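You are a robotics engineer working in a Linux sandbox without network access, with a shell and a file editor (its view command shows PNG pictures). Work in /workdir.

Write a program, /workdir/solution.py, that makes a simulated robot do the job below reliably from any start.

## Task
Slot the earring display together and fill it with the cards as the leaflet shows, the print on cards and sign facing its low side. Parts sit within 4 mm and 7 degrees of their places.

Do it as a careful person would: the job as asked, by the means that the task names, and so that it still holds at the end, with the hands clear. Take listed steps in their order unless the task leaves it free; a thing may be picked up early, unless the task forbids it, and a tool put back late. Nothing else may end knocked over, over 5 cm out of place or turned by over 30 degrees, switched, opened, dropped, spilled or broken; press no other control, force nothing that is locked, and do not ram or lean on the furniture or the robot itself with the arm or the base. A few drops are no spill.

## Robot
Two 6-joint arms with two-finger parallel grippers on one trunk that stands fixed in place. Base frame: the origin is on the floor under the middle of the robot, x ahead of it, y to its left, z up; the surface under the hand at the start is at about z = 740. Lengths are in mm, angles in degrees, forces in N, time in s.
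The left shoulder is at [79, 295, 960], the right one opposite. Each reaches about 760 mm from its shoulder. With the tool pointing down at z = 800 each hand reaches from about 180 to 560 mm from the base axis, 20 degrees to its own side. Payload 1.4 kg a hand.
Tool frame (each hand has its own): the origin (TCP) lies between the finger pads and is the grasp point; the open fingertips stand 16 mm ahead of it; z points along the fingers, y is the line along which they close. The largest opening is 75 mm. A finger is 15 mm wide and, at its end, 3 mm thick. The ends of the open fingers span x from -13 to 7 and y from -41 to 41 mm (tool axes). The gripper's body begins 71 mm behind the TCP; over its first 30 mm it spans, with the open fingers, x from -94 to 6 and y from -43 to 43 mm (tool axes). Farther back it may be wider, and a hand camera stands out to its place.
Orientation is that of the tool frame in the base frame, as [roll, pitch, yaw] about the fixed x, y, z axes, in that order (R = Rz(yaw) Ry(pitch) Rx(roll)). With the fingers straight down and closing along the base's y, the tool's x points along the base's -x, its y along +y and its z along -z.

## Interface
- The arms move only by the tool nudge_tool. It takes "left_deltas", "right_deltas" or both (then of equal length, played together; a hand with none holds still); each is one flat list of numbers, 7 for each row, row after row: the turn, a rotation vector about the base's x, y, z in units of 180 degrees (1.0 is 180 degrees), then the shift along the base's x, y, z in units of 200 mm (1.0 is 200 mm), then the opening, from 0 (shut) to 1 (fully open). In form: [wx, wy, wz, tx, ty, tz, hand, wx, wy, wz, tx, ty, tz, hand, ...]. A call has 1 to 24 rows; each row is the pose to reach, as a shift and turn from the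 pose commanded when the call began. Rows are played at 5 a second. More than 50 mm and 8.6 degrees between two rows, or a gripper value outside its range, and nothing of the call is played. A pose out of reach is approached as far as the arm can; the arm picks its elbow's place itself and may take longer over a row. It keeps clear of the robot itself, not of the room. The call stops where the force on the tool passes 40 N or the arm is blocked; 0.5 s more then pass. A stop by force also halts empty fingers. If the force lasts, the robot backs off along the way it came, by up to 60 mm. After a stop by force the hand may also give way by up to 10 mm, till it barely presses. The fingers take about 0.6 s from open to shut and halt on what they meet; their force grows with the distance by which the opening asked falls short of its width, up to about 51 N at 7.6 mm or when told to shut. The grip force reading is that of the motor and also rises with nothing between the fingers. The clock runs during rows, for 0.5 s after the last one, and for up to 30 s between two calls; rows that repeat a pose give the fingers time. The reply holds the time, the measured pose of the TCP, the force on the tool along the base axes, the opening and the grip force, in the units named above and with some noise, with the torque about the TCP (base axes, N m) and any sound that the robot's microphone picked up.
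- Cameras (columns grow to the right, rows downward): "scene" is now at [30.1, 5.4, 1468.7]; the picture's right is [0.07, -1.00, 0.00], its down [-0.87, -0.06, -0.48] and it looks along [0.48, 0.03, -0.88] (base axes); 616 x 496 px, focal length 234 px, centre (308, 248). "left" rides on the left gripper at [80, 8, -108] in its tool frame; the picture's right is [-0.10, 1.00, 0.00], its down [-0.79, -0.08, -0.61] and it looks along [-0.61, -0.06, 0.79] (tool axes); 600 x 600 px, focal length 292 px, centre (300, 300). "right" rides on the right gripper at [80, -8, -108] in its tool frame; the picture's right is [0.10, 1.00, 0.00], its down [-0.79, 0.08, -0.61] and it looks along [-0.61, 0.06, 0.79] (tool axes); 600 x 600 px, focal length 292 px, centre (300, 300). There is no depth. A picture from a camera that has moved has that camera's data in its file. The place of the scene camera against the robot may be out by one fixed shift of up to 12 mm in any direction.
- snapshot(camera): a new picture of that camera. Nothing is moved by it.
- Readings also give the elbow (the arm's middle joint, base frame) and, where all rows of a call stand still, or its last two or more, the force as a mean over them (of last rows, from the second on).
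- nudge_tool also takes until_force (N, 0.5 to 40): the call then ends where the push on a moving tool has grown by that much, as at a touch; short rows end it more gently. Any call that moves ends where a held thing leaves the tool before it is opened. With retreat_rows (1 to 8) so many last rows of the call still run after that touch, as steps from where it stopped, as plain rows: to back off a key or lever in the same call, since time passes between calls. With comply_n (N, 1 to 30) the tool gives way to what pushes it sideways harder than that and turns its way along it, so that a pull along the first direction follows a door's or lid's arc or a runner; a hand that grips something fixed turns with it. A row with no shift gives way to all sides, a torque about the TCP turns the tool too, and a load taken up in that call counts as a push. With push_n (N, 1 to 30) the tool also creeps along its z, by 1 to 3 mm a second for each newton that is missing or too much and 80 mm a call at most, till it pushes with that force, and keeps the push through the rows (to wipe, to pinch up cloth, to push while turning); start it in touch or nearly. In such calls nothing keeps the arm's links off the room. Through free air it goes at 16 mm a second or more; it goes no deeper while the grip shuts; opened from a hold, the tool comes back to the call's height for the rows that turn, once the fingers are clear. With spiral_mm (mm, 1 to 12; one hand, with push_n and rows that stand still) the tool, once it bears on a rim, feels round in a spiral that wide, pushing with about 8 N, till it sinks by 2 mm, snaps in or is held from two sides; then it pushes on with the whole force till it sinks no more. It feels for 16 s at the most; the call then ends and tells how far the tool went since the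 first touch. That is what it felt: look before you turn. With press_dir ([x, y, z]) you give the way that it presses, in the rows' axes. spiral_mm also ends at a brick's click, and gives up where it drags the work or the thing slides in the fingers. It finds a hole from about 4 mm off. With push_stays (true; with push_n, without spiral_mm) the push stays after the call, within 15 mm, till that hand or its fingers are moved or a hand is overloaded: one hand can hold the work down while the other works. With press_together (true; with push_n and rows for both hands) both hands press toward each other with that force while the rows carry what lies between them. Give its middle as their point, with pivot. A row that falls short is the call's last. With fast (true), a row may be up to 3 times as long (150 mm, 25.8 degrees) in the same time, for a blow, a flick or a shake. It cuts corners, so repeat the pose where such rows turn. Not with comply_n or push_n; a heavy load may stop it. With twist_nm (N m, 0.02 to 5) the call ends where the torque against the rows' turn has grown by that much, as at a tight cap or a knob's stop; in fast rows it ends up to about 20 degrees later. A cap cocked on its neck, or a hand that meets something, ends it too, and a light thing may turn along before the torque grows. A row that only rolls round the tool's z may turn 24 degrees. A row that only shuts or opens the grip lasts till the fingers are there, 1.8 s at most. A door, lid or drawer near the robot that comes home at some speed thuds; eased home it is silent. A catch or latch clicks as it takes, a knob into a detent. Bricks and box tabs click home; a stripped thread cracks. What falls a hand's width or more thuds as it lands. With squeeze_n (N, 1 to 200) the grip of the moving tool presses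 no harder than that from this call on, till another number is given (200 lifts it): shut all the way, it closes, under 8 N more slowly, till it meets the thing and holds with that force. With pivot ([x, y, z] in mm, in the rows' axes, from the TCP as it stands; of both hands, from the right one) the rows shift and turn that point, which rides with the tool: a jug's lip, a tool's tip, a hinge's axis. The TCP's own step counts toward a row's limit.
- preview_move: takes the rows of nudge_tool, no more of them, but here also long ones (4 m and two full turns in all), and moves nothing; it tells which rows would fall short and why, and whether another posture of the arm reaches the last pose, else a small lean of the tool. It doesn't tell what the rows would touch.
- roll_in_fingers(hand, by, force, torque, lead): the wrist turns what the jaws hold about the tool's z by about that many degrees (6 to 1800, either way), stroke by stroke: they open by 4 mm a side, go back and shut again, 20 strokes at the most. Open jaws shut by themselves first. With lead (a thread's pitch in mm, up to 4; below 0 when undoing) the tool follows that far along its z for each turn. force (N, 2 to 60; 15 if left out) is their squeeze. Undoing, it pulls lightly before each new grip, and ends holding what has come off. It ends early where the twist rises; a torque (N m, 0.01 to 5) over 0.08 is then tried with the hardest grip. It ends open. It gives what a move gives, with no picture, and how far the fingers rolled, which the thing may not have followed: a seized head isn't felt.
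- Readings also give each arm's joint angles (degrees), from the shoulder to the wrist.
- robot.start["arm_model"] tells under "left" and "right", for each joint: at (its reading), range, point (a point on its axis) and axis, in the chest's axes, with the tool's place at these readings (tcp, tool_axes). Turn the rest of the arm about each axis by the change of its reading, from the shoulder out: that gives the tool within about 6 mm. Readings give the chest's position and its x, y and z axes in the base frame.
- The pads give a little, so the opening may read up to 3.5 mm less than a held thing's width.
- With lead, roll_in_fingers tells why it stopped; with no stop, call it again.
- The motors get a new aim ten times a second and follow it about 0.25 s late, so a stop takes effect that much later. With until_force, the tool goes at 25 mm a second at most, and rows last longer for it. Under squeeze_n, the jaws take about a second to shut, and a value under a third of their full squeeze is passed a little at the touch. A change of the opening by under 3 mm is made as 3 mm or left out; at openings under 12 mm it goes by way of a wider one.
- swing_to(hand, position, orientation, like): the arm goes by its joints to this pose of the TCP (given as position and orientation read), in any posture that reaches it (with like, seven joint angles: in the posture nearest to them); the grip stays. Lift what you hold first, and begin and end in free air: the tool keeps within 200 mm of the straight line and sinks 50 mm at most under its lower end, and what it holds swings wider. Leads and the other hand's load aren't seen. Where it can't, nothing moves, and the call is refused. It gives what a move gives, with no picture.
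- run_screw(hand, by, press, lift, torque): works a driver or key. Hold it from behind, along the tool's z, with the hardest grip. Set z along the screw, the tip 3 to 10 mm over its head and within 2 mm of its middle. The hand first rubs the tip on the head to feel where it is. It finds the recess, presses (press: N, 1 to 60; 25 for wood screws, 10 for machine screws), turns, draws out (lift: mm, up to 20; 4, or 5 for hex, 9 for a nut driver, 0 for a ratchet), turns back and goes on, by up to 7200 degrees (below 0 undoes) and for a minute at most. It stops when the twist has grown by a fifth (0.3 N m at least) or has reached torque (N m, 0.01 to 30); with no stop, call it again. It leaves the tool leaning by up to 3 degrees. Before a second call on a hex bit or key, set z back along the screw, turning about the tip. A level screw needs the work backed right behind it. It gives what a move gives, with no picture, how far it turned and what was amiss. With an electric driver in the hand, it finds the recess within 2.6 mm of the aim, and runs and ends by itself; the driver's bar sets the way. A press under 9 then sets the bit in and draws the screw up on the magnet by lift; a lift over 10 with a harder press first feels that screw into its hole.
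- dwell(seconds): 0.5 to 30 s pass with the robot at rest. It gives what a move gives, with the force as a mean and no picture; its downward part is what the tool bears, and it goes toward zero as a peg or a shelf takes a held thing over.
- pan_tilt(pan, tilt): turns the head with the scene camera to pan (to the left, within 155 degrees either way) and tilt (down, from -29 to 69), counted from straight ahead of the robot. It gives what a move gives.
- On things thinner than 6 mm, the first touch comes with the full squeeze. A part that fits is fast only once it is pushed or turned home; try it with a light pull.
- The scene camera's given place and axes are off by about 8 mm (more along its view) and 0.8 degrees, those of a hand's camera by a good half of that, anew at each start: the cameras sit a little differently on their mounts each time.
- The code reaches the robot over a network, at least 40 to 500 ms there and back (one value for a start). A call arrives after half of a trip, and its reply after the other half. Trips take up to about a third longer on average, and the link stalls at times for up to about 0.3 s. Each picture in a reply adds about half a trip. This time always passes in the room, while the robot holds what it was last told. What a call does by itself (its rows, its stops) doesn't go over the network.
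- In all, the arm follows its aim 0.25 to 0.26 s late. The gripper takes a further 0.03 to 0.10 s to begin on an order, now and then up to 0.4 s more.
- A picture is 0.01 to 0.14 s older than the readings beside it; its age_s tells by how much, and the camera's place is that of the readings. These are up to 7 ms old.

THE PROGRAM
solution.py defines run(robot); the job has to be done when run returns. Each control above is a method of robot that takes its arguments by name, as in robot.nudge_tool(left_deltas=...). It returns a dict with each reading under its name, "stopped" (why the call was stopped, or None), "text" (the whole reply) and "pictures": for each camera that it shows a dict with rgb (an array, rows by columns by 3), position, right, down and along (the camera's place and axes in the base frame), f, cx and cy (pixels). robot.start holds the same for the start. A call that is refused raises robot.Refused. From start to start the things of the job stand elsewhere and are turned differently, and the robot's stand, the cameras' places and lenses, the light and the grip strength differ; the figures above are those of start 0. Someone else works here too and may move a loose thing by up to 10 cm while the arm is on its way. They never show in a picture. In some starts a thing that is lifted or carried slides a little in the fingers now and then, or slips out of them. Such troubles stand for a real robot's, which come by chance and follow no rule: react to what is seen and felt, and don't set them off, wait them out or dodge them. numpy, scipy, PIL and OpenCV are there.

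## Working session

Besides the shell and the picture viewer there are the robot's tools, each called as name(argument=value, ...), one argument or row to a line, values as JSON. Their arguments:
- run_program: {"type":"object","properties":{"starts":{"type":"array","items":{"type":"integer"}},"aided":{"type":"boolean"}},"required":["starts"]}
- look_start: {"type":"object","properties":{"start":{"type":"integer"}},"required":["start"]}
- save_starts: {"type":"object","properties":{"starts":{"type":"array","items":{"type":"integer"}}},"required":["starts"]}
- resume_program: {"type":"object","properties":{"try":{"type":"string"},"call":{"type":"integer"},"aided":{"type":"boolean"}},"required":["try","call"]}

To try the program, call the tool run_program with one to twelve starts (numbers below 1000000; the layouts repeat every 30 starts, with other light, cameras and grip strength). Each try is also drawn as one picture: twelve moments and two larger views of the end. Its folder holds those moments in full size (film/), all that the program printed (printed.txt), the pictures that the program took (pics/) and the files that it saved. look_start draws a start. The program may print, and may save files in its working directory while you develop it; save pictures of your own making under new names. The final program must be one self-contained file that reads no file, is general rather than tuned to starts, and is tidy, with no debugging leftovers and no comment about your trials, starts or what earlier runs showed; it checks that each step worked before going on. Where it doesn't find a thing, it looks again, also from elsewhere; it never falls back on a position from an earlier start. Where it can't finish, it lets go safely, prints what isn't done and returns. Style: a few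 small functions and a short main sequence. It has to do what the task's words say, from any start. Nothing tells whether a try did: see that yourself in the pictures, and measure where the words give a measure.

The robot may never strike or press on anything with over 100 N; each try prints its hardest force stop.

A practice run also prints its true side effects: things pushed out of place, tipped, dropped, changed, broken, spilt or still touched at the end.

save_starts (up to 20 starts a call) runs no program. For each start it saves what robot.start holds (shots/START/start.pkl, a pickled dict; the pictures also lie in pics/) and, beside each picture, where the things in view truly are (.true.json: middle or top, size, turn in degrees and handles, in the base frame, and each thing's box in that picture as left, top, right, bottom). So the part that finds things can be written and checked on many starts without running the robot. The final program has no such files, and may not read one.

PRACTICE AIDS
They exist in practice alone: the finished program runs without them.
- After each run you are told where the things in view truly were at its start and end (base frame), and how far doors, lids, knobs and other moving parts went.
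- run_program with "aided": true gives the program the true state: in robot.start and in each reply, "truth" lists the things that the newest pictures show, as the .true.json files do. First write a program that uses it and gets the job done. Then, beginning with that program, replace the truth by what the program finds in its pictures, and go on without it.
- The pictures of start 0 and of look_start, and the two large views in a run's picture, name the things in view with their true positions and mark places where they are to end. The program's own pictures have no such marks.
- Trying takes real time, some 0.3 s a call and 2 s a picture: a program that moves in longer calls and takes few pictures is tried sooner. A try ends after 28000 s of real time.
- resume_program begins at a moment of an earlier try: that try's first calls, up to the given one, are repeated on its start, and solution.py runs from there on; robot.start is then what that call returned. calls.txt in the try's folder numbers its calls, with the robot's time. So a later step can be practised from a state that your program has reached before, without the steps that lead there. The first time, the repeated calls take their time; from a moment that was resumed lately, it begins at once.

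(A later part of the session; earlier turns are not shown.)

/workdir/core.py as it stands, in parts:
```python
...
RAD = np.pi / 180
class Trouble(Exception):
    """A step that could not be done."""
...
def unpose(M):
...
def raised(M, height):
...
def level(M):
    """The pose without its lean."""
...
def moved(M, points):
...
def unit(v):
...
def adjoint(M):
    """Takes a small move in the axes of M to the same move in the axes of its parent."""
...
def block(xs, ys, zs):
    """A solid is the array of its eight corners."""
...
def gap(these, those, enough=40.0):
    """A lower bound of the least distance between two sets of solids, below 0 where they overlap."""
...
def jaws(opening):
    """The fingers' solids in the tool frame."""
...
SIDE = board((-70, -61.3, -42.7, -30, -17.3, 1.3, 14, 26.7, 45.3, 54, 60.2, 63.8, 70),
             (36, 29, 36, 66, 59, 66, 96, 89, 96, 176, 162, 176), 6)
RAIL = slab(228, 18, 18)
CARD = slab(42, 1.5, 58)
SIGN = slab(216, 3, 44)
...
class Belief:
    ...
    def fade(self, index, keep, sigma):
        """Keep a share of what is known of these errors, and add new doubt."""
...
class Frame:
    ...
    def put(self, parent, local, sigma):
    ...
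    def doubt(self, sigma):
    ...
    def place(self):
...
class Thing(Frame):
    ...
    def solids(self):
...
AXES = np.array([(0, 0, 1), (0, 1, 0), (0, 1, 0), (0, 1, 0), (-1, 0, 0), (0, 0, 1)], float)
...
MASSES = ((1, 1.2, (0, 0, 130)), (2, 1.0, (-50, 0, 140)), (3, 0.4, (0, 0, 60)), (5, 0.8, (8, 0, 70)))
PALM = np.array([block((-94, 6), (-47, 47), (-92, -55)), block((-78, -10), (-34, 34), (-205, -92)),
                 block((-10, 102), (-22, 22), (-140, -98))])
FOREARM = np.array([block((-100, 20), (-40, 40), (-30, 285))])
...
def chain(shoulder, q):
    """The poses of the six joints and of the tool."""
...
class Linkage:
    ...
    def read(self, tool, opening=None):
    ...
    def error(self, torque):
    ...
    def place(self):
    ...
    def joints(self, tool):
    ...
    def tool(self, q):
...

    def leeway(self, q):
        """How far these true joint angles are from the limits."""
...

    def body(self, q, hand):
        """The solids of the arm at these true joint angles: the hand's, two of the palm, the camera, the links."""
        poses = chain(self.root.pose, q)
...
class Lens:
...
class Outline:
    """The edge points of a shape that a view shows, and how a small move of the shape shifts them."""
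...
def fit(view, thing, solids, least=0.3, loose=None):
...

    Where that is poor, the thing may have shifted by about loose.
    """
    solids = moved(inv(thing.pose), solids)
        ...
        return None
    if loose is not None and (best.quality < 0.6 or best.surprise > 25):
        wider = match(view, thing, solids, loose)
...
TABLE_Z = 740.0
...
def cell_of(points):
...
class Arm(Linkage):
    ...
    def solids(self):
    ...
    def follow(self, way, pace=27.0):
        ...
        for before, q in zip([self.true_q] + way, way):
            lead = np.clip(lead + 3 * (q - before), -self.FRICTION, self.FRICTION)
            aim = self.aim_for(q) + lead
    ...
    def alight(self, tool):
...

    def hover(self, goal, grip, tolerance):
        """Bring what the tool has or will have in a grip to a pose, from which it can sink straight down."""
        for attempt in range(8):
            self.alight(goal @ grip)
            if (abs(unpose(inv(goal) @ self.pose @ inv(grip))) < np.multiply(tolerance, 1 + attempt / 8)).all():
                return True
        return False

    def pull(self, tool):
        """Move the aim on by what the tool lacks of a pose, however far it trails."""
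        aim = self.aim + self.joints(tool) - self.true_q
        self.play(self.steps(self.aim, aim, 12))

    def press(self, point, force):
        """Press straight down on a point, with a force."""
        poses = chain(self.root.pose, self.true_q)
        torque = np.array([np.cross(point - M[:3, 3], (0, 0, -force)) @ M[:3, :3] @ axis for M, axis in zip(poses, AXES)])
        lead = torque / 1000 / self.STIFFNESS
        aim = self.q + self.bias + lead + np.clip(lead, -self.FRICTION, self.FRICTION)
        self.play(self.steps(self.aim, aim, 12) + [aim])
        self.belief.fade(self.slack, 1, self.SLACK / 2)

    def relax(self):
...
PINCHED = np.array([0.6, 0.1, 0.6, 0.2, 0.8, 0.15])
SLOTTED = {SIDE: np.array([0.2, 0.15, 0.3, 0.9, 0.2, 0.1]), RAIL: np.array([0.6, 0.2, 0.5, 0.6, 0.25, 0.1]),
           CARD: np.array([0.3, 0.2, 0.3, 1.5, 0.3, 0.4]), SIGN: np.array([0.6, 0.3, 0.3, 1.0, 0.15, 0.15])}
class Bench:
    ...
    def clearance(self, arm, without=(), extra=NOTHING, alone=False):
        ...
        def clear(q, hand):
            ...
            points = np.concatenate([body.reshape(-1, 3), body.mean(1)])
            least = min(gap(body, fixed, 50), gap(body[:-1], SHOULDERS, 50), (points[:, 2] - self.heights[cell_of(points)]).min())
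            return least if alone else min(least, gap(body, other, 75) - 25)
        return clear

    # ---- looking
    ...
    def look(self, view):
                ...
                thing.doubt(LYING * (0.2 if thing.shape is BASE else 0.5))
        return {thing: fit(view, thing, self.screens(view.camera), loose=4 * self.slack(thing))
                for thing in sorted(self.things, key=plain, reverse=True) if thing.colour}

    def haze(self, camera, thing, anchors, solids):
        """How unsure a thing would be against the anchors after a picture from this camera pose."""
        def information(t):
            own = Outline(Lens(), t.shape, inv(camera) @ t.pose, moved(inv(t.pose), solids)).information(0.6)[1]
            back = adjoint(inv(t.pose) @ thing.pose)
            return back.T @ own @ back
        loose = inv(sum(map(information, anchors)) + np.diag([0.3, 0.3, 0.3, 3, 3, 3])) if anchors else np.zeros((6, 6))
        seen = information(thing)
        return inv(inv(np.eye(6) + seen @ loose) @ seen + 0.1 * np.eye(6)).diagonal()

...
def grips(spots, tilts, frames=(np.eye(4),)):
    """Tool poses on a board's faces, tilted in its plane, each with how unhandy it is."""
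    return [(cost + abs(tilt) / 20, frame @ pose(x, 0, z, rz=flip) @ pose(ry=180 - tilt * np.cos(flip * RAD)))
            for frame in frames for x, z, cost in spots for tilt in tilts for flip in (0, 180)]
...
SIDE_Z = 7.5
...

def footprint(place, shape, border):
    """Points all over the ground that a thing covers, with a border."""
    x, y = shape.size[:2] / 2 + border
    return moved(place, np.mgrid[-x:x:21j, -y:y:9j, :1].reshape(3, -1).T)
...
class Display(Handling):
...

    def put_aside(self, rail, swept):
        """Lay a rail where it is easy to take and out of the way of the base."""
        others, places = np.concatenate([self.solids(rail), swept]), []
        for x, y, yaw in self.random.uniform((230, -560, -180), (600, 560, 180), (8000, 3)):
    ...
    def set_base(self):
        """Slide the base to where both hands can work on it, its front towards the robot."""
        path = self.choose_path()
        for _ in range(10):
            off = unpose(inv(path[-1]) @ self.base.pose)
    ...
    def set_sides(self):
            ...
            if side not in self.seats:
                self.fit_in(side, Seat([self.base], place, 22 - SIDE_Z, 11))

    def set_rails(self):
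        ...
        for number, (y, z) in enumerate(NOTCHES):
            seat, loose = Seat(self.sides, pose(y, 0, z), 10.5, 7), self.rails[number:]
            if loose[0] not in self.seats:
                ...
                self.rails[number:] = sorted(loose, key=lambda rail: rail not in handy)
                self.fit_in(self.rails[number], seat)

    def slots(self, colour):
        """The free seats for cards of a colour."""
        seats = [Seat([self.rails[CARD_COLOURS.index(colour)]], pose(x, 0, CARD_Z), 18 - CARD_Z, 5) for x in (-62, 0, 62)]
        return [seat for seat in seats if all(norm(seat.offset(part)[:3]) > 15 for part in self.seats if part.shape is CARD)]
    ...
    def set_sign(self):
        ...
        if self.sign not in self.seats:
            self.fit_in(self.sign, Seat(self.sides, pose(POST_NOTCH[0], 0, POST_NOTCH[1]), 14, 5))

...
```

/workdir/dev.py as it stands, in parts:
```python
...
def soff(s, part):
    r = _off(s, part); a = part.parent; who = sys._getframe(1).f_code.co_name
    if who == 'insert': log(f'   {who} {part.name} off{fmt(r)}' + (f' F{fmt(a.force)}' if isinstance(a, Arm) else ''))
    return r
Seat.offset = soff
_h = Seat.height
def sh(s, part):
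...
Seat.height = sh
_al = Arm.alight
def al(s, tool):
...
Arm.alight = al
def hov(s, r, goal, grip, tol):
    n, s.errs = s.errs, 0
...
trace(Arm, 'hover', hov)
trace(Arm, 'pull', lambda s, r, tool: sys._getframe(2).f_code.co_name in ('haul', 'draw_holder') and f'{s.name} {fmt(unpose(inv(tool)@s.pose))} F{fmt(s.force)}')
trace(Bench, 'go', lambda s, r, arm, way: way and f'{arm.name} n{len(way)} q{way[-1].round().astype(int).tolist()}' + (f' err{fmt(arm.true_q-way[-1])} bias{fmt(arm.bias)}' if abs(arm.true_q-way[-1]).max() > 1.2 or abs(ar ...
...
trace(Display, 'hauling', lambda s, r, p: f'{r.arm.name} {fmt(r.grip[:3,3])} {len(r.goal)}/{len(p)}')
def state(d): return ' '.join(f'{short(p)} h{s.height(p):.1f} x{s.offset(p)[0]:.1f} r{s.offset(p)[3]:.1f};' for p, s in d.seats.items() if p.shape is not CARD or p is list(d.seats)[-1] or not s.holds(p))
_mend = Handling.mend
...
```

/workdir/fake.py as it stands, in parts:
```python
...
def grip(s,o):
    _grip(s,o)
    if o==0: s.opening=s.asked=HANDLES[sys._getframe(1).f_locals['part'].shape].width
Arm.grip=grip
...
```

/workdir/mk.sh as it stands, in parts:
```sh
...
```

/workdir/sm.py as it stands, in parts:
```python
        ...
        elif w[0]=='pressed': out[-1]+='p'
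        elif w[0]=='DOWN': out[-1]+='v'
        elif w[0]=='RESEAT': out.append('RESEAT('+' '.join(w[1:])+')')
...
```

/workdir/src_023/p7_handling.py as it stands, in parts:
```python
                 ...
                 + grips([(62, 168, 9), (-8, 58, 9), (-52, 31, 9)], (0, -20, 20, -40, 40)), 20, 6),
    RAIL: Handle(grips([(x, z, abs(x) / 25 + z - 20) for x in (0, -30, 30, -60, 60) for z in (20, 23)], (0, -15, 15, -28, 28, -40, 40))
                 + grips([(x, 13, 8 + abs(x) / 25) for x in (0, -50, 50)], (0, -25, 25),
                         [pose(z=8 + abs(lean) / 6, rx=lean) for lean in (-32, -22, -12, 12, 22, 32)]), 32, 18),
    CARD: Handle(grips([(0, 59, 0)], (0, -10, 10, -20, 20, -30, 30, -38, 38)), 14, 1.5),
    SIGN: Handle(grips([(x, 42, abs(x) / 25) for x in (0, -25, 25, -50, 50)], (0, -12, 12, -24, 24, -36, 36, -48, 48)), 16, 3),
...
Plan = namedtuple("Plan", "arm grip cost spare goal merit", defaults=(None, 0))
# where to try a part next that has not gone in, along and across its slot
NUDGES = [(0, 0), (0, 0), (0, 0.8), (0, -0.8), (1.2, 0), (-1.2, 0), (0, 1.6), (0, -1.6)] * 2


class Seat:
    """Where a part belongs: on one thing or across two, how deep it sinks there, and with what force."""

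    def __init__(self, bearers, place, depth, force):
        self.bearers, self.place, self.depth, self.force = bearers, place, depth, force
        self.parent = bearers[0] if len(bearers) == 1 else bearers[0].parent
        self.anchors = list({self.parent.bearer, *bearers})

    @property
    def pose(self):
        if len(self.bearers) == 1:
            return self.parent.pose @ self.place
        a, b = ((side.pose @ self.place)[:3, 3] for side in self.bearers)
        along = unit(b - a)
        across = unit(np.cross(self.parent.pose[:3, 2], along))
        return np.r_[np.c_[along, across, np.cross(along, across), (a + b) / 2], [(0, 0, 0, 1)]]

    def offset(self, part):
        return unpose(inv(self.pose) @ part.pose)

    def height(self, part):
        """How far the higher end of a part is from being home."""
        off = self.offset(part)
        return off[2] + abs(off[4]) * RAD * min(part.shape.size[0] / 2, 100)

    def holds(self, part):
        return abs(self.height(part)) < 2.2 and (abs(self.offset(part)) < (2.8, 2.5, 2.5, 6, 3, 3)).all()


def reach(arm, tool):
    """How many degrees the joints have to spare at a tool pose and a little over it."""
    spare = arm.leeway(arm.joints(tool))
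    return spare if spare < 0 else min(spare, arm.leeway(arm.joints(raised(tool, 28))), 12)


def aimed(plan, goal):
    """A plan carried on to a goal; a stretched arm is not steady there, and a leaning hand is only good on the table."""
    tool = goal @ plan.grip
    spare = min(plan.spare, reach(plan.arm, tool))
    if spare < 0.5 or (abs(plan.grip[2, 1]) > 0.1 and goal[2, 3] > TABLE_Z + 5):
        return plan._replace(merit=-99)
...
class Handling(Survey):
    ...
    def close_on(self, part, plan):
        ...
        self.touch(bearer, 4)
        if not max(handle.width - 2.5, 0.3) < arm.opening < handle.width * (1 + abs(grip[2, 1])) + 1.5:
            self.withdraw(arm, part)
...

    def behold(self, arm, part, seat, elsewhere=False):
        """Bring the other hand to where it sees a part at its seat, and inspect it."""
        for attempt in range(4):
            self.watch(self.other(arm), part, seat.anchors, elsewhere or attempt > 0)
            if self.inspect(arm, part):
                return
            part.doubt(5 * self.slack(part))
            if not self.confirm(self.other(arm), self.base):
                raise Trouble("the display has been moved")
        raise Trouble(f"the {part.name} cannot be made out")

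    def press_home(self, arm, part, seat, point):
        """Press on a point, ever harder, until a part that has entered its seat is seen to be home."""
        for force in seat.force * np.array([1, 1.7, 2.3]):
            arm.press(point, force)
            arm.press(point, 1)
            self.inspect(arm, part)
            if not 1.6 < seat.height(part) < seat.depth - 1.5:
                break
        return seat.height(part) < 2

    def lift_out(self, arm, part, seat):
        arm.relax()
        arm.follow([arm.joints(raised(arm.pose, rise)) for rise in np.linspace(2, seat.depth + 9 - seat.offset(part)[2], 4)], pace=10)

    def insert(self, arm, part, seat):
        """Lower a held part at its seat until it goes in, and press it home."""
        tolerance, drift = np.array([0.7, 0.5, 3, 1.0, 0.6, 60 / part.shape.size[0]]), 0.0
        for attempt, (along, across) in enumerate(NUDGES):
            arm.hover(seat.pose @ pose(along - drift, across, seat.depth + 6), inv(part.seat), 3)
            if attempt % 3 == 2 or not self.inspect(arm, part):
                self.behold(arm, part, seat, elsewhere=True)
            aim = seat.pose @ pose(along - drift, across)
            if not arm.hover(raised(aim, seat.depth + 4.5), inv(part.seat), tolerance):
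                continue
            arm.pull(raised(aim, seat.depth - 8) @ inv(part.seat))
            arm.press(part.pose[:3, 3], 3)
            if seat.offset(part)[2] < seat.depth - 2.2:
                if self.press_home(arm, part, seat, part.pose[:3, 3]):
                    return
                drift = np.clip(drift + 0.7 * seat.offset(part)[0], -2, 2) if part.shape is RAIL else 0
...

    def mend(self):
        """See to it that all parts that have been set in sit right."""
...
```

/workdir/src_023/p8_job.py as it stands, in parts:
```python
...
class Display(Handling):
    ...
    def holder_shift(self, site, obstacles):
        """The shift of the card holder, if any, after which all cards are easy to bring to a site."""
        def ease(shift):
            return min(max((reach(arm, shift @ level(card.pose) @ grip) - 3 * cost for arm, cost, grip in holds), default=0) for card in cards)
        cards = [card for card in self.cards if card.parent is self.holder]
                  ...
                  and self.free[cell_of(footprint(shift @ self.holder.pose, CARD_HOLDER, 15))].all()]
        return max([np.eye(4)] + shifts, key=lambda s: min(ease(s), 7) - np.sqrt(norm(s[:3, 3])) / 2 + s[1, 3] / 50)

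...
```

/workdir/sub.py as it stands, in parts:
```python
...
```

```bash
cd /workdir
cat > x.py <<'E'
from sub import sub
# --- arm model
sub(2,'''PALM = np.array([block((-94, 6), (-47, 47), (-92, -55)), block((-78, -10), (-34, 34), (-205, -92)),
                 block((-10, 102), (-22, 22), (-140, -98))])''','''PALM = np.array([block((-94, 6), (-30, 30), (-65, -55)), block((-94, 6), (-46, 46), (-92, -65)),
                 block((-78, -10), (-34, 34), (-205, -92)), block((-10, 102), (-22, 22), (-140, -98))])''')
sub(2,"the hand's, two of the palm, the camera, the links","the hand's, the palm's, the camera, the two links")
sub(2,'''    def leeway(self, q):''','''    def misreading(self, q):
        """Takes a place near the tool, as the robot reckons it at these true joint angles, to the true place."""
        return self.tool(q) @ inv(chain(self.shoulder, q - self.error(self.torque))[-1])

    def leeway(self, q):''')
# --- vision
sub(3,'''    Where that is poor, the thing may have shifted by about loose.
''','''    Where that is poor, or where a hand holds the thing, it may have shifted by about loose.
''')
sub(3,"(best.quality < 0.6 or best.surprise > 25):","(best.quality < 0.6 or best.surprise > 25 or isinstance(thing.parent, Linkage)):")
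# --- arm
sub(4,"lead + 3 * (q - before)","lead + 8 * (q - before)")
sub(4,'''    def hover(self, goal, grip, tolerance):
        """Bring what the tool has or will have in a grip to a pose, from which it can sink straight down."""
        for attempt in range(8):
            self.alight(goal @ grip)
            if (abs(unpose(inv(goal) @ self.pose @ inv(grip))) < np.multiply(tolerance, 1 + attempt / 8)).all():
                return True
        return False

    def pull(self, tool):
        """Move the aim on by what the tool lacks of a pose, however far it trails."""
        aim = self.aim + self.joints(tool) - self.true_q
        self.play(self.steps(self.aim, aim, 12))

    def press(self, point, force):
        """Press straight down on a point, with a force."""
        poses = chain(self.root.pose, self.true_q)
        torque = np.array([np.cross(point - M[:3, 3], (0, 0, -force)) @ M[:3, :3] @ axis for M, axis in zip(poses, AXES)])
        lead = torque / 1000 / self.STIFFNESS
        aim = self.q + self.bias + lead + np.clip(lead, -self.FRICTION, self.FRICTION)
        self.play(self.steps(self.aim, aim, 12) + [aim])
        self.belief.fade(self.slack, 1, self.SLACK / 2)
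''','''    def hover(self, goal, grip, tolerance, span=0.0):
        """Bring what is or will be in a grip, out to a span along it, to a pose from which it can sink straight down."""
        for attempt in range(8):
            self.alight(goal @ grip)
            off = abs(unpose(inv(goal) @ self.pose @ inv(grip)))
            off[1] += off[5] * RAD * span
            if (off < np.multiply(tolerance, 1 + attempt / 8)).all():
                return True
        return False

    def pull(self, tool, pace=12.0):
        """Move the aim on by what the tool lacks of a pose, however far it trails."""
        aim = self.aim + self.joints(tool) - self.true_q
        self.play(self.steps(self.aim, aim, pace))

    def press(self, *pushes):
        """Push with forces on points; each push sets in on top of those before it."""
        poses, lead, aims = chain(self.root.pose, self.true_q), np.zeros(6), [self.aim]
        for point, force in pushes:
            torque = np.array([np.cross(point - M[:3, 3], force) @ M[:3, :3] @ axis for M, axis in zip(poses, AXES)])
            lead = lead + torque / 1000 / self.STIFFNESS
            aims += self.steps(aims[-1], self.q + self.bias + lead + np.clip(lead, -self.FRICTION, self.FRICTION), 12)
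        self.play(aims[1:] + aims[-1:])
        self.belief.fade(self.slack, 1, self.SLACK / 2)
''')
# --- bench
sub(5,'''SLOTTED = {''','''SLID = np.array([8, 0.4, 4, 0.8, 4, 0.6])
SLOTTED = {''')
sub(5,'''            least = min(gap(body, fixed, 50), gap(body[:-1], SHOULDERS, 50), (points[:, 2] - self.heights[cell_of(points)]).min())
''','''            least = min(gap(body, fixed, 50), gap(body[:-1], SHOULDERS, 50), (points[:, 2] - self.heights[cell_of(points)]).min())
            if body[:-2, :, 0].min() < PLATE[..., 0].max() + 60:
                least = min(least, gap(body[:-2], moved(arm.misreading(q), PLATE), 50) - 2)
''')
sub(5,"loose=4 * self.slack(thing))\n","loose=SLID if thing.parent in self.arms else 4 * self.slack(thing))\n")
sub(5,'''    def haze(self, camera, thing, anchors, solids):
        """How unsure a thing would be against the anchors after a picture from this camera pose."""
        def information(t):
            own = Outline(Lens(), t.shape, inv(camera) @ t.pose, moved(inv(t.pose), solids)).information(0.6)[1]
            back = adjoint(inv(t.pose) @ thing.pose)
            return back.T @ own @ back
        loose = inv(sum(map(information, anchors)) + np.diag([0.3, 0.3, 0.3, 3, 3, 3])) if anchors else np.zeros((6, 6))
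        seen = information(thing)
''','''    def haze(self, camera, thing, anchors, solids):
        """How unsure a thing would be against the anchors after a picture from this camera pose."""
        def information(t):
            own = Outline(Lens(), t.shape, inv(camera) @ t.pose, moved(inv(t.pose), solids)).information(0.6)[1]
            back = adjoint(inv(t.pose) @ thing.pose)
            return back.T @ own @ back
        loose = inv(sum(map(information, anchors)) + np.diag([0.3, 0.3, 0.3, 3, 3, 3])) if anchors else np.zeros((6, 6))
        seen = information(thing)
''')
# --- handling
sub(7,'''    RAIL: Handle(grips([(x, z, abs(x) / 25 + z - 20) for x in (0, -30, 30, -60, 60) for z in (20, 23)], (0, -15, 15, -28, 28, -40, 40))
                 + grips([(x, 13, 8 + abs(x) / 25) for x in (0, -50, 50)], (0, -25, 25),
                         [pose(z=8 + abs(lean) / 6, rx=lean) for lean in (-32, -22, -12, 12, 22, 32)]), 32, 18),
''','''    RAIL: Handle(grips([(x, z, abs(x) / 25 + z - 20) for x in (0, -30, 30, -60, 60) for z in (20, 23)],
                       (0, -15, 15, -28, 28, -40, 40)), 32, 18),
''')
sub(7,'''# where to try a part next that has not gone in, along and across its slot
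NUDGES = [(0, 0), (0, 0), (0, 0.8), (0, -0.8), (1.2, 0), (-1.2, 0), (0, 1.6), (0, -1.6)] * 2
''','''# how a part goes in: how deep, with what force; and along and across its slot, the play and the height of the rim
Joint = namedtuple("Joint", "depth force play rims")
JOINTS = {SIDE: Joint(14.5, 11, (0.9, 0.8), (14.5, 14.5)), RAIL: Joint(10.5, 7, (1.5, 0.8), (4, 7)),
          CARD: Joint(10, 5, (0.9, 0.9), (10, 10)), SIGN: Joint(14, 5, (12, 0.8), (14, 14))}
# where to try a part next that has not gone in, along and across its slot
NUDGES = [(0, 0), (0, 0), (0, 0.8), (0, -0.8), (1.0, 0), (-1.0, 0)]
DOWN = np.array([0, 0, -1.0])
''')
s=open('src/p7_handling.py').read()
a,b=s.index('class Seat:'),s.index('def reach(')
s=s[:a]+'''class Seat:
    """Where a part of some shape belongs: on one thing or across two."""

    def __init__(self, shape, bearers, place):
        self.shape, self.bearers, self.place, self.mends = shape, bearers, place, 0
        self.depth, self.force, self.play, self.rims = map(np.array, JOINTS[shape])
        self.parent = bearers[0] if len(bearers) == 1 else bearers[0].parent
        self.anchors = list({self.parent.bearer, *bearers})
        self.span = min(shape.size[0] / 2, 100)

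    @property
    def pose(self):
        if len(self.bearers) == 1:
            return self.parent.pose @ self.place
        a, b = ((side.pose @ self.place)[:3, 3] for side in self.bearers)
        along = unit(b - a)
        across = unit(np.cross(self.parent.pose[:3, 2], along))
        middle = (a + b) / 2
        if self.shape is SIGN:
            middle = middle - along * moved(inv(self.parent.pose), middle)[0] / 2
        return np.r_[np.c_[along, across, np.cross(along, across), middle], [(0, 0, 0, 1)]]

    def offset(self, part):
        return unpose(inv(self.pose) @ part.pose)

    def ends(self, part):
        """The two ends of a part's foot, and how far each is off its place, in the seat's axes."""
        feet = np.array([(-self.span, 0, 0), (self.span, 0, 0)])
        ends, places = moved(part.pose, feet), moved(self.pose, feet)
        if self.shape is RAIL:
            places = np.array([(side.pose @ self.place)[:3, 3] for side in self.bearers])
        return ends, (ends - places) @ self.pose[:3, :3]

    def height(self, part):
        """How far the higher end of a part is from being home."""
        return self.ends(part)[1][:, 2].max()

    def holds(self, part):
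        """Does a part sit right? An end that pressing does not keep down may stand a little higher."""
        high = min(2.2 + 0.7 * self.mends, 4.4)
        return abs(self.height(part)) < high and (abs(self.offset(part)) < (2.8, 2.5, 2.8, 6, 3, 3)).all()

    def easing(self, part, play, force):
        """Light pushes that slide the ends of a part off the rims that they are caught on; none if they are not."""
        ends, offs = self.ends(part)
        caught = (offs[:, 2:] > self.rims - 2) & (abs(offs[:, :2]) > play * self.play)
        if not caught.any():
            return []
        worst = np.argmax(abs(offs[:, 0]) * caught[:, 0])
        shares = caught / np.maximum(caught.sum(0), 1)
        shares[:, 0] = caught[:, 0] & (np.arange(2) == worst)
        sideways = -force * (np.sign(offs[:, :2]) * shares) @ self.pose[:3, :2].T
        return [(ends[caught.any(1)].mean(0), 2.5 * DOWN), *zip(ends, sideways)]


'''+s[b:]
a,b=s.index('    def behold('),s.index('    def mend(')
s=s[:a]+'''    def behold(self, arm, part, seat, elsewhere=False):
        """Bring the other hand to where it sees a part at its seat, and inspect it."""
        eye = self.other(arm)
        for attempt in range(4):
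            self.watch(eye, part, seat.anchors, elsewhere or attempt > 0)
            if self.inspect(arm, part):
                return
            part.doubt(5 * self.slack(part))
            before = self.base.pose
            if self.locate(self.view(eye), self.base) and norm((self.base.pose - before)[:3, 3]) > 10:
                raise Trouble("the display has been moved")
        raise Trouble(f"the {part.name} cannot be made out")

    def bear(self, arm, part, pushes):
        """Push on a part, ease off, and see what came of it."""
        arm.press(*pushes)
        arm.press((arm.pose[:3, 3], DOWN))
        self.inspect(arm, part)

    def press_home(self, arm, part, seat, point):
        """Ease a part into its slot and press on a point of it, ever harder, until it is seen to be home."""
        eases, presses, play = [1.5, 2.7, 3.9, 3.9], [1, 1.7, 2.3, 2.3], 1
        while presses and abs(seat.ends(part)[1][:, 1]).max() < 6 and abs(seat.offset(part)[0]) < 6:
            if eases and seat.easing(part, play, 0):
                self.bear(arm, part, seat.easing(part, play, eases.pop(0)))
            elif seat.easing(part, 1.3, 0) or (play < 1 and seat.offset(part)[2] > seat.depth - 2):
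                break
            else:
                self.bear(arm, part, [(point, seat.force * presses.pop(0) * DOWN)])
                play = 0.5
                if seat.height(part) < 1.6:
                    break

    def lean(self):
        """How far the two sides lean along the base, on average."""
        return np.mean([(inv(self.base.pose) @ side.pose)[0, 2] for side in self.sides]) / RAD

    def square(self, arm, rail):
        """Push the sides upright by a held rail, keeping it down meanwhile."""
        height = (rail.pose - self.base.pose)[2, 3]
        for attempt in range(5):
            lean, point = self.lean(), rail.pose[:3, 3]
            force = (3 + 2 * abs(lean) + 1.3 * attempt) * 92 / height
            if abs(lean) < 0.5 or force > 12:
                return
            for side in self.sides:
                side.doubt((0, 0, 0, 1, 0, 0))
            self.bear(arm, rail, [(point, 14 * DOWN), (point, -np.sign(lean) * min(force, 10) * self.base.pose[:3, 0])])

    def lift_out(self, arm, part, seat):
        arm.relax()
        arm.follow([arm.joints(raised(arm.pose, rise)) for rise in np.linspace(2, seat.depth + 14 - seat.offset(part)[2], 5)], pace=10)
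        part.doubt(3 * PINCHED)

    def insert(self, arm, part, seat):
        """Lower a held part at its seat until it goes in, and press it home."""
        for attempt, nudge in enumerate(NUDGES):
            self.behold(arm, part, seat, elsewhere=attempt > 0)
            arm.hover(raised(seat.pose, seat.depth + 6), inv(part.seat), 3)
            self.inspect(arm, part)
            aim = seat.pose @ pose(*nudge)
            arm.hover(raised(aim, seat.depth + 4.5), inv(part.seat), (0.7, 0.6, 3, 1.0, 0.6, 1.5), seat.span)
            arm.pull(raised(aim, seat.depth - 8) @ inv(part.seat), pace=3)
            self.inspect(arm, part)
            self.press_home(arm, part, seat, part.pose[:3, 3])
            if seat.height(part) < (4.4 if part.shape is RAIL else 2.2):
                return
            self.lift_out(arm, part, seat)
        raise Trouble(f"the {part.name} does not go in")

    def fit_in(self, part, seat):
        turns = (0, 180) if part.shape is RAIL else (0,)
        arm, goal = self.take(part, lambda: [seat.pose @ pose(rz=turn) for turn in turns])
        if goal[:3, 0] @ seat.pose[:3, 0] < 0:
            part.put(arm, part.seat @ pose(rz=180), 1.3 * PINCHED)
        way = self.carry(arm, part, seat.pose)
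        if not self.inspect(arm, part):
            self.behold(arm, part, seat)
        arm.follow(way, pace=16)
        self.insert(arm, part, seat)
        self.seats[part] = seat
        self.leave(arm, part)
        self.mend()

    def leave(self, arm, part):
        """Let go of a part that has been set in."""
        if part.shape is RAIL:
            self.square(arm, part)
        self.release(arm, part, self.seats[part].parent)
        self.inspect(arm, part)

    def reseat(self, part):
        """Press a part home again, by itself or by what stands on it; or else take it out and set it in anew."""
        seat, load = self.seats[part], [other for other in self.seats if part in self.seats[other].bearers]
        high = moved(part.pose, np.clip(-100 * seat.offset(part)[4], -seat.span, seat.span) * np.eye(3)[0])
        plans = [(plan.merit + other.shape.size[1] ** 0.5, other, plan)
                 for other in [part] + load if (plan := self.plan(other, [level(other.pose)], high))]
        if not plans:
            raise Trouble(f"the {part.name} does not sit right and is out of reach")
        _, handle, plan = max(plans, key=lambda p: p[0])
        if self.close_on(handle, plan):
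            arm = plan.arm
            self.behold(arm, part, seat)
            if seat.height(part) > 1.6:
                self.press_home(arm, part, seat, arm.pose[:3, 3])
            seat.mends += 1
            if not (load or seat.holds(part) or part.shape is RAIL and seat.height(part) < 4.4):
                del self.seats[part]
                self.lift_out(arm, part, seat)
                self.insert(arm, part, seat)
                self.seats[part] = seat
            self.leave(arm, handle)

'''+s[b:]
open('src/p7_handling.py','w').write(s)
sub(7,'''    """A plan carried on to a goal; a stretched arm is not steady there, and a leaning hand is only good on the table."""''','''    """A plan carried on to a goal; a stretched arm is not steady there."""''')
sub(7,"if spare < 0.5 or (abs(plan.grip[2, 1]) > 0.1 and goal[2, 3] > TABLE_Z + 5):","if spare < 0.5:")
sub(7,"handle.width * (1 + abs(grip[2, 1])) + 1.5","handle.width + 1.5")
# --- job
sub(8,"Seat([self.base], place, 22 - SIDE_Z, 11)","Seat(SIDE, [self.base], place)")
sub(8,"Seat(self.sides, pose(y, 0, z), 10.5, 7)","Seat(RAIL, self.sides, pose(y, 0, z))")
sub(8,"Seat([self.rails[CARD_COLOURS.index(colour)]], pose(x, 0, CARD_Z), 18 - CARD_Z, 5)","Seat(CARD, [self.rails[CARD_COLOURS.index(colour)]], pose(x, 0, CARD_Z))")
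sub(8,"Seat(self.sides, pose(POST_NOTCH[0], 0, POST_NOTCH[1]), 14, 5)","Seat(SIGN, self.sides, pose(POST_NOTCH[0], 0, POST_NOTCH[1]))")
sub(8,'''                self.fit_in(self.rails[number], seat)
''','''                self.fit_in(self.rails[number], seat)
        if abs(self.lean()) > 1:
            self.reseat(self.rails[0])
''')
sub(8,'''

def footprint(''','''# shut fingers laid over the far top edge of a rail, leaning along its y, the way that they draw it
HOOKS = grips([(x, 16 - over, abs(x) / 15 + 12 / over) for x in (0, -25, 25) for over in (12, 7, 3)], (0, -15, 15, -30, 30),
              [pose(0, -9, 18, rx=-lean) @ pose(y=-4) for lean in (20, 33, 46)])


def footprint(''')
sub(8,'''    def put_aside(self, rail, swept):
        """Lay a rail where it is easy to take and out of the way of the base."""
''','''    def graspable(self, rail, place):
        """Could a rail be taken from this place?"""
        plans = sorted(self.takings(rail, place @ inv(level(rail.pose))), key=lambda plan: plan.cost - plan.spare / 2)
        return any(plan.spare > 3 and self.bare_way(plan.arm, rail, place, place @ plan.grip)[1] > 3 for plan in plans[:40])

    def raking(self, rail):
        """The best way of drawing a rail over the table to where it can be taken, or None."""
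        others, options, best = self.solids(rail), [], None
        for here in (level(rail.pose), level(rail.pose) @ pose(rz=180)):
            path = slide([here, here @ pose(y=180)])
            path = [here, *itertools.takewhile(lambda place: gap(moved(place, RAIL.solids), others) > 6, path)]
            steps = next((k for k, place in enumerate(path) if k and self.graspable(rail, place)), 0)
            for arm, (cost, hook) in itertools.product(self.arms, HOOKS if steps else ()):
                spare = min(reach(arm, place @ hook) for place in path[:steps + 2:steps])
                if spare > 1 and not arm.held:
                    options.append(Plan(arm, hook, cost, spare, path[:steps + 2], spare / 2 - cost - steps / 4))
        for plan in sorted(options, key=lambda plan: -plan.merit):
            if not best or plan.merit + 8 > best.merit:
                room = min(8, *(self.hook_way(plan.arm, rail, place @ plan.grip)[1] for place in (plan.goal[0], plan.goal[-1])))
                if room > 0 and (not best or plan.merit + room > best.merit):
                    best = plan._replace(merit=plan.merit + room)
        return best

    def hook_way(self, arm, rail, tool):
        return self.way_out(arm, self.clearance(arm, [rail], alone=True), tool, jaws(0))

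    def rake(self, rail, plan):
        arm, before = plan.arm, level(rail.pose)
        way = self.hook_way(arm, rail, plan.goal[0] @ plan.grip)[0]
        arm.grip(0)
        self.travel(arm, way[-1], way)
        if self.confirm(arm, rail):
            path = [level(rail.pose) @ inv(before) @ place for place in plan.goal]
            way = self.hook_way(arm, rail, path[0] @ plan.grip)[0] or way
            arm.follow(way[:0:-1], pace=16)
            arm.follow([arm.joints(raised(place, -2) @ plan.grip) for place in path], pace=7)
            rail.put(self.table, self.lying(path[-1]), ROUGH)
            arm.follow(self.hook_way(arm, rail, path[-1] @ plan.grip)[0] or [arm.joints(raised(arm.pose, 30))], pace=16)
            self.confirm(arm, rail)

    def bring_near(self, rail):
        """Rake a rail to where it can be taken, if it cannot where it lies."""
        for _ in range(4):
            if rail.parent is not self.table or self.graspable(rail, level(rail.pose)) or not (plan := self.raking(rail)):
                return
            self.rake(rail, plan)

    def put_aside(self, rail, swept):
        """Lay a rail where it is easy to take and out of the way of the base."""
        self.bring_near(rail)
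''')
sub(8,'''        path = self.choose_path()
        for _ in range(10):''','''        for rail in self.rails:
            self.bring_near(rail)
        path = self.choose_path()
        for _ in range(10):''')
# --- dev
sub('dev.py','''    if who == 'insert': log(''','''    if who == 'never': log(''')
s=open('dev.py').read()
a,b=s.index('_h = Seat.height'),s.index('_al = Arm.alight')
s=s[:a]+'''def endstr(seat, part): o = seat.ends(part)[1]; return f'{fmt(o[0])} {fmt(o[1])} r{_off(seat, part)[3]:.1f}'
_ph = Handling.press_home
def ph(s, arm, part, seat, point):
    s.curseat = seat; log('   DOWN', part.name, endstr(seat, part)); _ph(s, arm, part, seat, point); s.curseat = None
Handling.press_home = ph
_bear = Handling.bear
def bear(s, arm, part, pushes):
    who = sys._getframe(1).f_code.co_name; _bear(s, arm, part, pushes); seat = s.seats[part] if who == 'square' else s.curseat
    R = seat.pose[:3, :3]
    log('  ', 'squared' if who == 'square' else 'pressed' if len(pushes) == 1 else 'eased', ' '.join(fmt(f @ R) for p, f in pushes), '->', endstr(seat, part), f'lean{s.lean():.1f}' if part.shape is RAIL else '')
Handling.bear = bear
trace(Display, 'raking', lambda s, r, rail: f'{fmt(unpose(rail.pose)[[0,1,5]])} ' + (f'{r.arm.name} {tilt(r.grip)} lean{np.degrees(np.arcsin(r.grip[2,1])):.0f} n{len(r.goal)} merit{r.merit:.1f} cost{r.cost:.1f}' if r else 'None'))
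trace(Display, 'rake', lambda s, r, rail, p: f'-> {fmt(unpose(rail.pose)[[0,1,5]])} wanted {fmt(unpose(p.goal[-1])[[0,1,5]])}')
'''+s[b:]
s=s.replace('def hov(s, r, goal, grip, tol):','def hov(s, r, goal, grip, *tol):').replace("lambda s, r, tool: sys._getframe(2)","lambda s, r, tool, **k: sys._getframe(2)")
s=s.replace("def state(d): return ' '.join(","def state(d): return (f'LEAN{d.lean():.1f} ' if len(d.seats) > 1 else '') + ' '.join(")
open('dev.py','w').write(s)
sub('sm.py',"        elif w[0]=='DOWN'","        elif w[0]=='eased': out[-1]+='e'\n        elif w[0]=='squared': out[-1]+='s'\n        elif ' rake ' in l: out.append('RAKE')\n        elif w[0]=='DOWN'")
E
python3 x.py && ./mk.sh "STOP=99" && sed -i "s/    if o==0: s.opening/    if o==0 and 'part' in sys._getframe(1).f_locals: s.opening/" fake.py && time OMP_NUM_THREADS=1 python3 fake.py 13 23 22 7; grep -H "rak" v/fake{13,23,22,7}.txt
```

```text
13 site[393.8 -17.0 -99.7] t1018 cpu72 hauls1 aside0 cards9 drawn[0.0 0.0] minJ3 [56, 65, 66, 67] []
23 site[405.5 -102.2 -90.5] t1094 cpu76 hauls1 aside1 cards9 drawn[0.0 0.0] minJ3 [64, 67, 68, 69] []
22 site[378.4 -81.5 -101.8] t1046 cpu66 hauls1 aside0 cards9 drawn[0.0 0.0] minJ3 [55, 61, 62, 63] []
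7 site[385.0 -62.4 -83.1] t320 cpu56 hauls1 aside0 cards0 drawn[0.0 0.0] minJ3 [67, 72, 99, 131] ['the rails: there is no room to put a rail aside']
v/fake13.txt: 3 t14 raking [171.0 -57.0 -89.0] right [0.0 -7.5 27.7] tilt-0 flip1 lean33 n6 merit4.0 cost1.7 cpu7
v/fake13.txt: 12 t37 rake -> [231.0 -56.0 -89.0] wanted [231.0 -56.0 -89.0]
v/fake23.txt: 4 t15 raking [198.0 161.0 -91.0] None cpu5
v/fake23.txt: 4 t15 raking [185.0 -142.0 80.0] right [0.0 -10.2 23.5] tilt-0 flip1 lean33 n4 merit12.5 cost1.0 cpu4
v/fake23.txt: 12 t33 rake -> [218.2 -147.9 -100.0] wanted [218.2 -147.9 -100.0]
v/fake23.txt: 126 t309 raking [198.0 161.0 -91.0] left [0.0 -10.2 23.5] tilt0 flip0 lean-33 n4 merit12.1 cost1.0 cpu4
v/fake23.txt: 133 t324 rake -> [234.0 160.4 -91.0] wanted [234.0 160.4 -91.0]
v/fake22.txt: 4 t16 raking [183.0 -130.0 101.0] right [0.0 -8.9 23.7] tilt0 flip0 lean-46 n4 merit12.5 cost1.0 cpu5
v/fake22.txt: 12 t35 rake -> [216.1 -123.6 -79.0] wanted [216.1 -123.6 -79.0]
v/fake7.txt: 3 t12 raking [690.0 229.0 72.0] None
v/fake7.txt: 132 t320 raking [690.0 229.0 72.0] None
real	2m22.345s
user	4m31.579s
sys	0m0.339s
```

```bash
cd /workdir && python3 - <<'E'
from tr import truth
for s in (7,2,24):
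    print(s,[(t['name'][:12],round(t['centre'][0]),round(t['centre'][1]),round(t['yaw'])) for t in truth(s)])
E
```

```text
7 [('display base', 465, -55, -67), ('stepped side', 391, -315, -85), ('stepped side', 395, -367, -85), ('slotted rail', 348, 231, 91), ('slotted rail', 301, -72, -80), ('slotted rail', 690, 229, 72), ('green earrin', 501, 237, -92), ('green earrin', 446, 305, -92), ('green earrin', 557, 169, -92), ('yellow earri', 441, 173, -92), ('yellow earri', 562, 301, -92), ('yellow earri', 504, 303, -92), ('red earring ', 559, 235, -92), ('red earring ', 499, 171, -92), ('red earring ', 443, 239, -92), ('blue sign', 386, -263, -175)]
2 [('display base', 553, 49, -107), ('stepped side', 584, -238, -93), ('stepped side', 581, -290, -93), ('slotted rail', 620, 407, 82), ('slotted rail', 352, 3, -88), ('slotted rail', 398, 160, -90), ('green earrin', 497, 326, -90), ('green earrin', 439, 391, -90), ('green earrin', 556, 260, -90), ('yellow earri', 440, 259, -90), ('yellow earri', 555, 392, -90), ('yellow earri', 497, 392, -90), ('red earring ', 555, 326, -90), ('red earring ', 498, 260, -90), ('red earring ', 439, 325, -90), ('blue sign', 586, -186, 177)]
24 [('display base', 469, 56, -89), ('stepped side', 459, -227, -79), ('stepped side', 468, -278, -79), ('slotted rail', 292, 311, -90), ('slotted rail', 588, 19, 91), ('slotted rail', 348, 151, -92), ('green earrin', 532, 318, -82), ('green earrin', 466, 376, -82), ('green earrin', 598, 261, -82), ('yellow earri', 483, 245, -82), ('yellow earri', 581, 391, -82), ('yellow earri', 523, 384, -82), ('red earring ', 589, 326, -82), ('red earring ', 541, 253, -82), ('red earring ', 474, 311, -82), ('blue sign', 449, -176, -169)]
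```

View /workdir/shots/7/pics/000_scene.png

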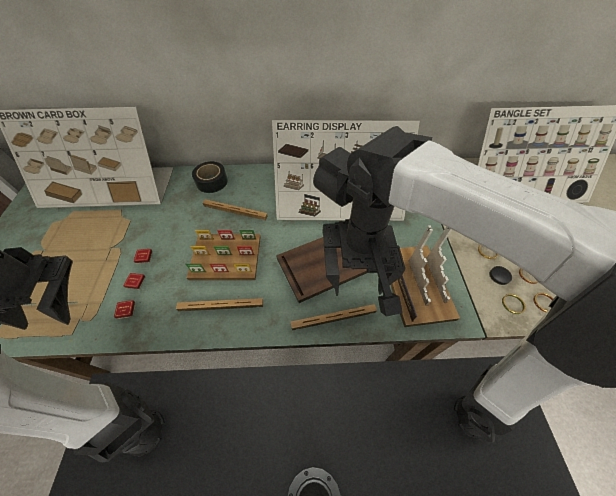

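```bash
cd /workdir && cat > x.py <<'E'
from sub import sub
sub(7,'''                       (0, -15, 15, -28, 28, -40, 40)), 32, 18),
''','''                       (0, -15, 15, -28, 28, -40, 40))
                 + grips([(x, 13, 8 + abs(x) / 25) for x in (0, -50, 50)], (0, -25, 25),
                         [pose(z=7.5 + abs(lean) / 6, rx=lean) for lean in (-27, -20, -12, 12, 20, 27)]), 32, 18),
''')
sub(7,'''    """A plan carried on to a goal; a stretched arm is not steady there."""''','''    """A plan carried on to a goal; a stretched arm is not steady there, and a leaning hand is only good on the table."""''')
sub(7,"if spare < 0.5:","if spare < 0.5 or (abs(plan.grip[2, 1]) > 0.1 and goal[2, 3] > TABLE_Z + 5):")
sub(7,"handle.width + 1.5","handle.width * (1 + abs(grip[2, 1])) + 1.5")
sub(7,"[(cost + abs(tilt) / 20, frame","[(cost + abs(tilt) / 20 + abs(frame[2, 1]) * 5, frame")
sub(7,"[(x, 13, 8 + abs(x) / 25)","[(x, 13, 7 + abs(x) / 25)")
sub(8,"(0, -15, 15, -30, 30),\n","(0, -20, 20),\n")
s=open('src/p8_job.py').read()
a,b=s.index('    def graspable('),s.index('    def hook_way(')
s=s[:a]+'''    def ease(self, rail, place):
        """How easy a rail would be to take from a place."""
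        best = -9
        for plan in sorted(self.takings(rail, place @ inv(level(rail.pose))), key=lambda plan: plan.cost - plan.spare / 2):
            merit = plan.spare / 2 - plan.cost
            if merit + 8 > best and (room := self.bare_way(plan.arm, rail, place, place @ plan.grip)[1]) > 0:
                best = max(best, merit + min(room, 8))
        return best

    def raking(self, rail):
        """The best way of drawing a rail over the table to where it is easier to take, or None."""
        others, now, options = self.solids(rail), self.ease(rail, level(rail.pose)), []
        for here in (level(rail.pose), level(rail.pose) @ pose(rz=180)) if now < 7 else ():
            path = list(itertools.takewhile(lambda place: gap(moved(place, RAIL.solids), others) > 6, slide([here, here @ pose(y=100)])))
            gains = [self.ease(rail, place) - now - k / 4 for k, place in enumerate(path)]
            for arm in (arm for arm in self.arms if not arm.held and max(gains, default=0) > 3):
                clear = self.clearance(arm, [rail], alone=True)
                for cost, hook in HOOKS:
                    spare = reach(arm, here @ hook)
                    steps = list(itertools.takewhile(lambda place: min(spare, reach(arm, place @ hook)) > 1
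                                                     and clear(arm.joints(place @ hook), jaws(0)) > 4, path))
                    if max(gains[:len(steps)], default=0) > 3:
                        last = np.argmax(gains[:len(steps)])
                        options.append(Plan(arm, hook, cost, spare, [here] + path[:last + 1], gains[last] + spare / 4 - cost))
        for plan in sorted(options, key=lambda plan: -plan.merit):
            if all(self.hook_way(plan.arm, rail, place @ plan.grip)[1] > 3 for place in (plan.goal[0], plan.goal[-1])):
                return plan
        return None

'''+s[b:]
open('src/p8_job.py','w').write(s)
sub(8,'''        """Rake a rail to where it can be taken, if it cannot where it lies."""
        for _ in range(4):
            if rail.parent is not self.table or self.graspable(rail, level(rail.pose)) or not (plan := self.raking(rail)):
                return
''','''        """Rake a rail nearer to the hands if it is awkward to take where it lies."""
        for _ in range(3):
            if rail.parent is not self.table or not (plan := self.raking(rail)):
                return
''')
sub(8,'''        def ease(shift):
            return min(''','''        def worst(shift):
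            return min(''')
sub(8,"min(ease(s), 7)","min(worst(s), 7)")
E
python3 x.py && ./mk.sh "STOP=99" && sed -i "s/^trace(Display, 'raking', lambda s, r, rail: f/trace(Display, 'raking', lambda s, r, rail: f'ease{s.ease(rail, level(rail.pose)):.1f} ' + f/" dev.py && ./mk.sh "STOP=99" && time OMP_NUM_THREADS=1 python3 fake.py 13 23 22 7 2 11; grep -H "rak\|plan rail" v/fake{13,23,22,7,2,11}.txt
```

```text
13 site[391.7 -31.8 -95.0] t1017 cpu80 hauls1 aside0 cards9 drawn[0.0 0.0] minJ3 [62, 63, 65, 67] []
23 site[405.5 -102.2 -90.5] t1054 cpu101 hauls1 aside1 cards9 drawn[0.0 0.0] minJ3 [64, 67, 69, 71] []
22 site[378.4 -81.5 -101.8] t1032 cpu75 hauls1 aside0 cards9 drawn[0.0 0.0] minJ3 [55, 61, 62, 63] []
7 site[385.0 -62.4 -83.1] t1010 cpu69 hauls1 aside2 cards9 drawn[0.0 0.0] minJ3 [60, 64, 67, 68] []
2 site[412.4 -10.3 -100.6] t1037 cpu73 hauls1 aside3 cards9 drawn[0.0 0.0] minJ3 [55, 57, 58, 58] []
11 site[317.7 -17.6 -86.8] t1083 cpu79 hauls1 aside3 cards9 drawn[0.0 0.0] minJ3 [65, 71, 73, 76] []
v/fake13.txt: 3 t14 raking ease13.0 [396.0 425.0 -174.0] None
v/fake13.txt: 3 t14 raking ease-0.7 [171.0 -57.0 -89.0] right [25.0 -5.3 31.1] tilt-0 flip1 lean33 n6 merit7.3 cost8.4 cpu17
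v/fake13.txt: 12 t36 rake -> [226.5 -56.0 -89.0] wanted [226.5 -56.0 -89.0]
v/fake13.txt: 12 t36 raking ease13.0 [226.5 -56.0 -89.0] None
v/fake13.txt: 12 t36 raking ease13.0 [232.0 271.0 94.0] None
v/fake13.txt: 79 t184 plan rail left [30.0 0.0 20.0] tilt-15 flip1 lean0
v/fake13.txt: 101 t247 plan rail right [0.0 0.0 20.0] tilt-0 flip1 lean0
v/fake13.txt: 123 t312 plan rail left [0.0 0.0 20.0] tilt-0 flip1 lean0
v/fake23.txt: 4 t15 raking ease3.5 [198.0 161.0 -91.0] None cpu11
v/fake23.txt: 4 t15 raking ease2.9 [185.0 -142.0 80.0] right [0.0 -10.2 23.5] tilt-0 flip1 lean33 n4 merit8.9 cost3.7 cpu13
v/fake23.txt: 12 t33 rake -> [217.8 -147.8 -100.0] wanted [217.8 -147.8 -100.0]
v/fake23.txt: 12 t33 raking ease13.0 [217.8 -147.8 -100.0] None
v/fake23.txt: 12 t33 raking ease13.0 [246.0 221.0 91.0] None
v/fake23.txt: 83 t187 plan rail right [30.0 0.0 20.0] tilt-0 flip1 lean0
v/fake23.txt: 103 t242 plan rail right [-60.0 0.0 20.0] tilt15 flip0 lean0
v/fake23.txt: 124 t295 raking ease3.5 [198.0 161.0 -91.0] left [0.0 -11.4 23.1] tilt0 flip0 lean-20 n4 merit9.2 cost2.7 cpu15
v/fake23.txt: 132 t314 rake -> [231.3 160.4 -91.0] wanted [231.3 160.4 -91.0]
v/fake23.txt: 132 t314 raking ease13.0 [231.3 160.4 -91.0] None
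v/fake23.txt: 132 t314 plan rail left [0.0 0.0 20.0] tilt0 flip0 lean0
v/fake23.txt: 150 t338 plan rail right [30.0 0.0 20.0] tilt-0 flip1 lean0
v/fake22.txt: 4 t16 raking ease13.0 [267.0 301.0 67.0] None
v/fake22.txt: 4 t16 raking ease2.9 [183.0 -130.0 101.0] right [0.0 -8.9 23.7] tilt0 flip0 lean-46 n5 merit7.8 cost4.6 cpu16
v/fake22.txt: 12 t36 rake -> [226.6 -121.5 -79.0] wanted [226.6 -121.5 -79.0]
v/fake22.txt: 12 t36 raking ease13.0 [226.6 -121.5 -79.0] None
v/fake22.txt: 12 t36 raking ease13.0 [262.0 53.0 -84.0] None
v/fake22.txt: 74 t197 plan rail left [-60.0 0.0 20.0] tilt15 flip0 lean0
v/fake22.txt: 97 t268 plan rail right [30.0 0.0 20.0] tilt-0 flip1 lean0
v/fake22.txt: 120 t338 plan rail right [0.0 0.0 20.0] tilt-0 flip1 lean0
v/fake7.txt: 3 t12 raking ease13.0 [348.0 231.0 91.0] None
v/fake7.txt: 3 t12 raking ease13.0 [301.0 -72.0 -80.0] None
v/fake7.txt: 3 t12 raking ease1.2 [690.0 229.0 72.0] None
v/fake7.txt: 3 t12 raking ease13.0 [301.0 -72.0 -80.0] None
v/fake7.txt: 3 t12 plan rail left [0.0 0.0 20.0] tilt0 flip0 lean0
v/fake7.txt: 88 t197 plan rail left [60.0 0.0 20.0] tilt-15 flip1 lean0
v/fake7.txt: 111 t264 plan rail left [-60.0 0.0 20.0] tilt0 flip0 lean0
v/fake7.txt: 132 t320 raking ease1.2 [690.0 229.0 72.0] None
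v/fake7.txt: 132 t320 plan rail left [0.0 5.9 23.6] tilt-0 flip1 lean27
v/fake7.txt: 152 t356 plan rail left [30.0 0.0 20.0] tilt-0 flip1 lean0
v/fake2.txt: 3 t15 raking ease2.6 [620.0 407.0 82.0] None
v/fake2.txt: 3 t15 raking ease13.0 [352.0 3.0 -88.0] None
v/fake2.txt: 3 t15 raking ease13.0 [398.0 160.0 -90.0] None
v/fake2.txt: 3 t15 raking ease13.0 [352.0 3.0 -88.0] None
v/fake2.txt: 3 t15 plan rail left [0.0 0.0 20.0] tilt0 flip0 lean0
v/fake2.txt: 23 t49 raking ease13.0 [398.0 160.0 -90.0] None
v/fake2.txt: 23 t49 plan rail left [0.0 0.0 20.0] tilt0 flip0 lean0
v/fake2.txt: 111 t231 plan rail left [-30.0 0.0 20.0] tilt15 flip0 lean0
v/fake2.txt: 134 t295 plan rail left [0.0 0.0 20.0] tilt-0 flip1 lean0
v/fake2.txt: 156 t356 raking ease2.6 [620.0 407.0 82.0] None
v/fake2.txt: 156 t356 plan rail left [0.0 2.7 22.2] tilt25 flip0 lean-12
v/fake2.txt: 177 t398 plan rail left [0.0 0.0 20.0] tilt0 flip0 lean0
v/fake11.txt: 3 t14 raking ease11.8 [223.0 224.0 -94.0] None
v/fake11.txt: 3 t14 raking ease13.0 [220.0 -34.0 -94.0] None
v/fake11.txt: 3 t14 raking ease13.0 [275.0 132.0 93.0] None
v/fake11.txt: 3 t14 raking ease11.8 [223.0 224.0 -94.0] None
v/fake11.txt: 3 t14 plan rail left [-30.0 0.0 20.0] tilt0 flip0 lean0
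v/fake11.txt: 23 t53 raking ease13.0 [220.0 -34.0 -94.0] None
v/fake11.txt: 23 t53 plan rail left [-30.0 0.0 20.0] tilt0 flip0 lean0
v/fake11.txt: 43 t92 raking ease13.0 [275.0 132.0 93.0] None
v/fake11.txt: 43 t92 plan rail left [0.0 0.0 20.0] tilt-0 flip1 lean0
v/fake11.txt: 149 t308 plan rail left [0.0 0.0 20.0] tilt-15 flip1 lean0
v/fake11.txt: 171 t372 plan rail left [0.0 0.0 20.0] tilt0 flip0 lean0
v/fake11.txt: 193 t430 plan rail left [0.0 0.0 20.0] tilt-0 flip1 lean0
real	4m13.111s
user	7m58.400s
sys	0m0.352s
```

```bash
cd /workdir && python3 - <<'E'
from sub import sub
sub(8,"jaws(0)) > 4, path))","jaws(0)) > 2, path))")
sub(8,"place @ plan.grip)[1] > 3 for place in (plan.goal[0]","place @ plan.grip)[1] > 2 for place in (plan.goal[0]")
E
./mk.sh "STOP=99"
```

```text
(no output)
```

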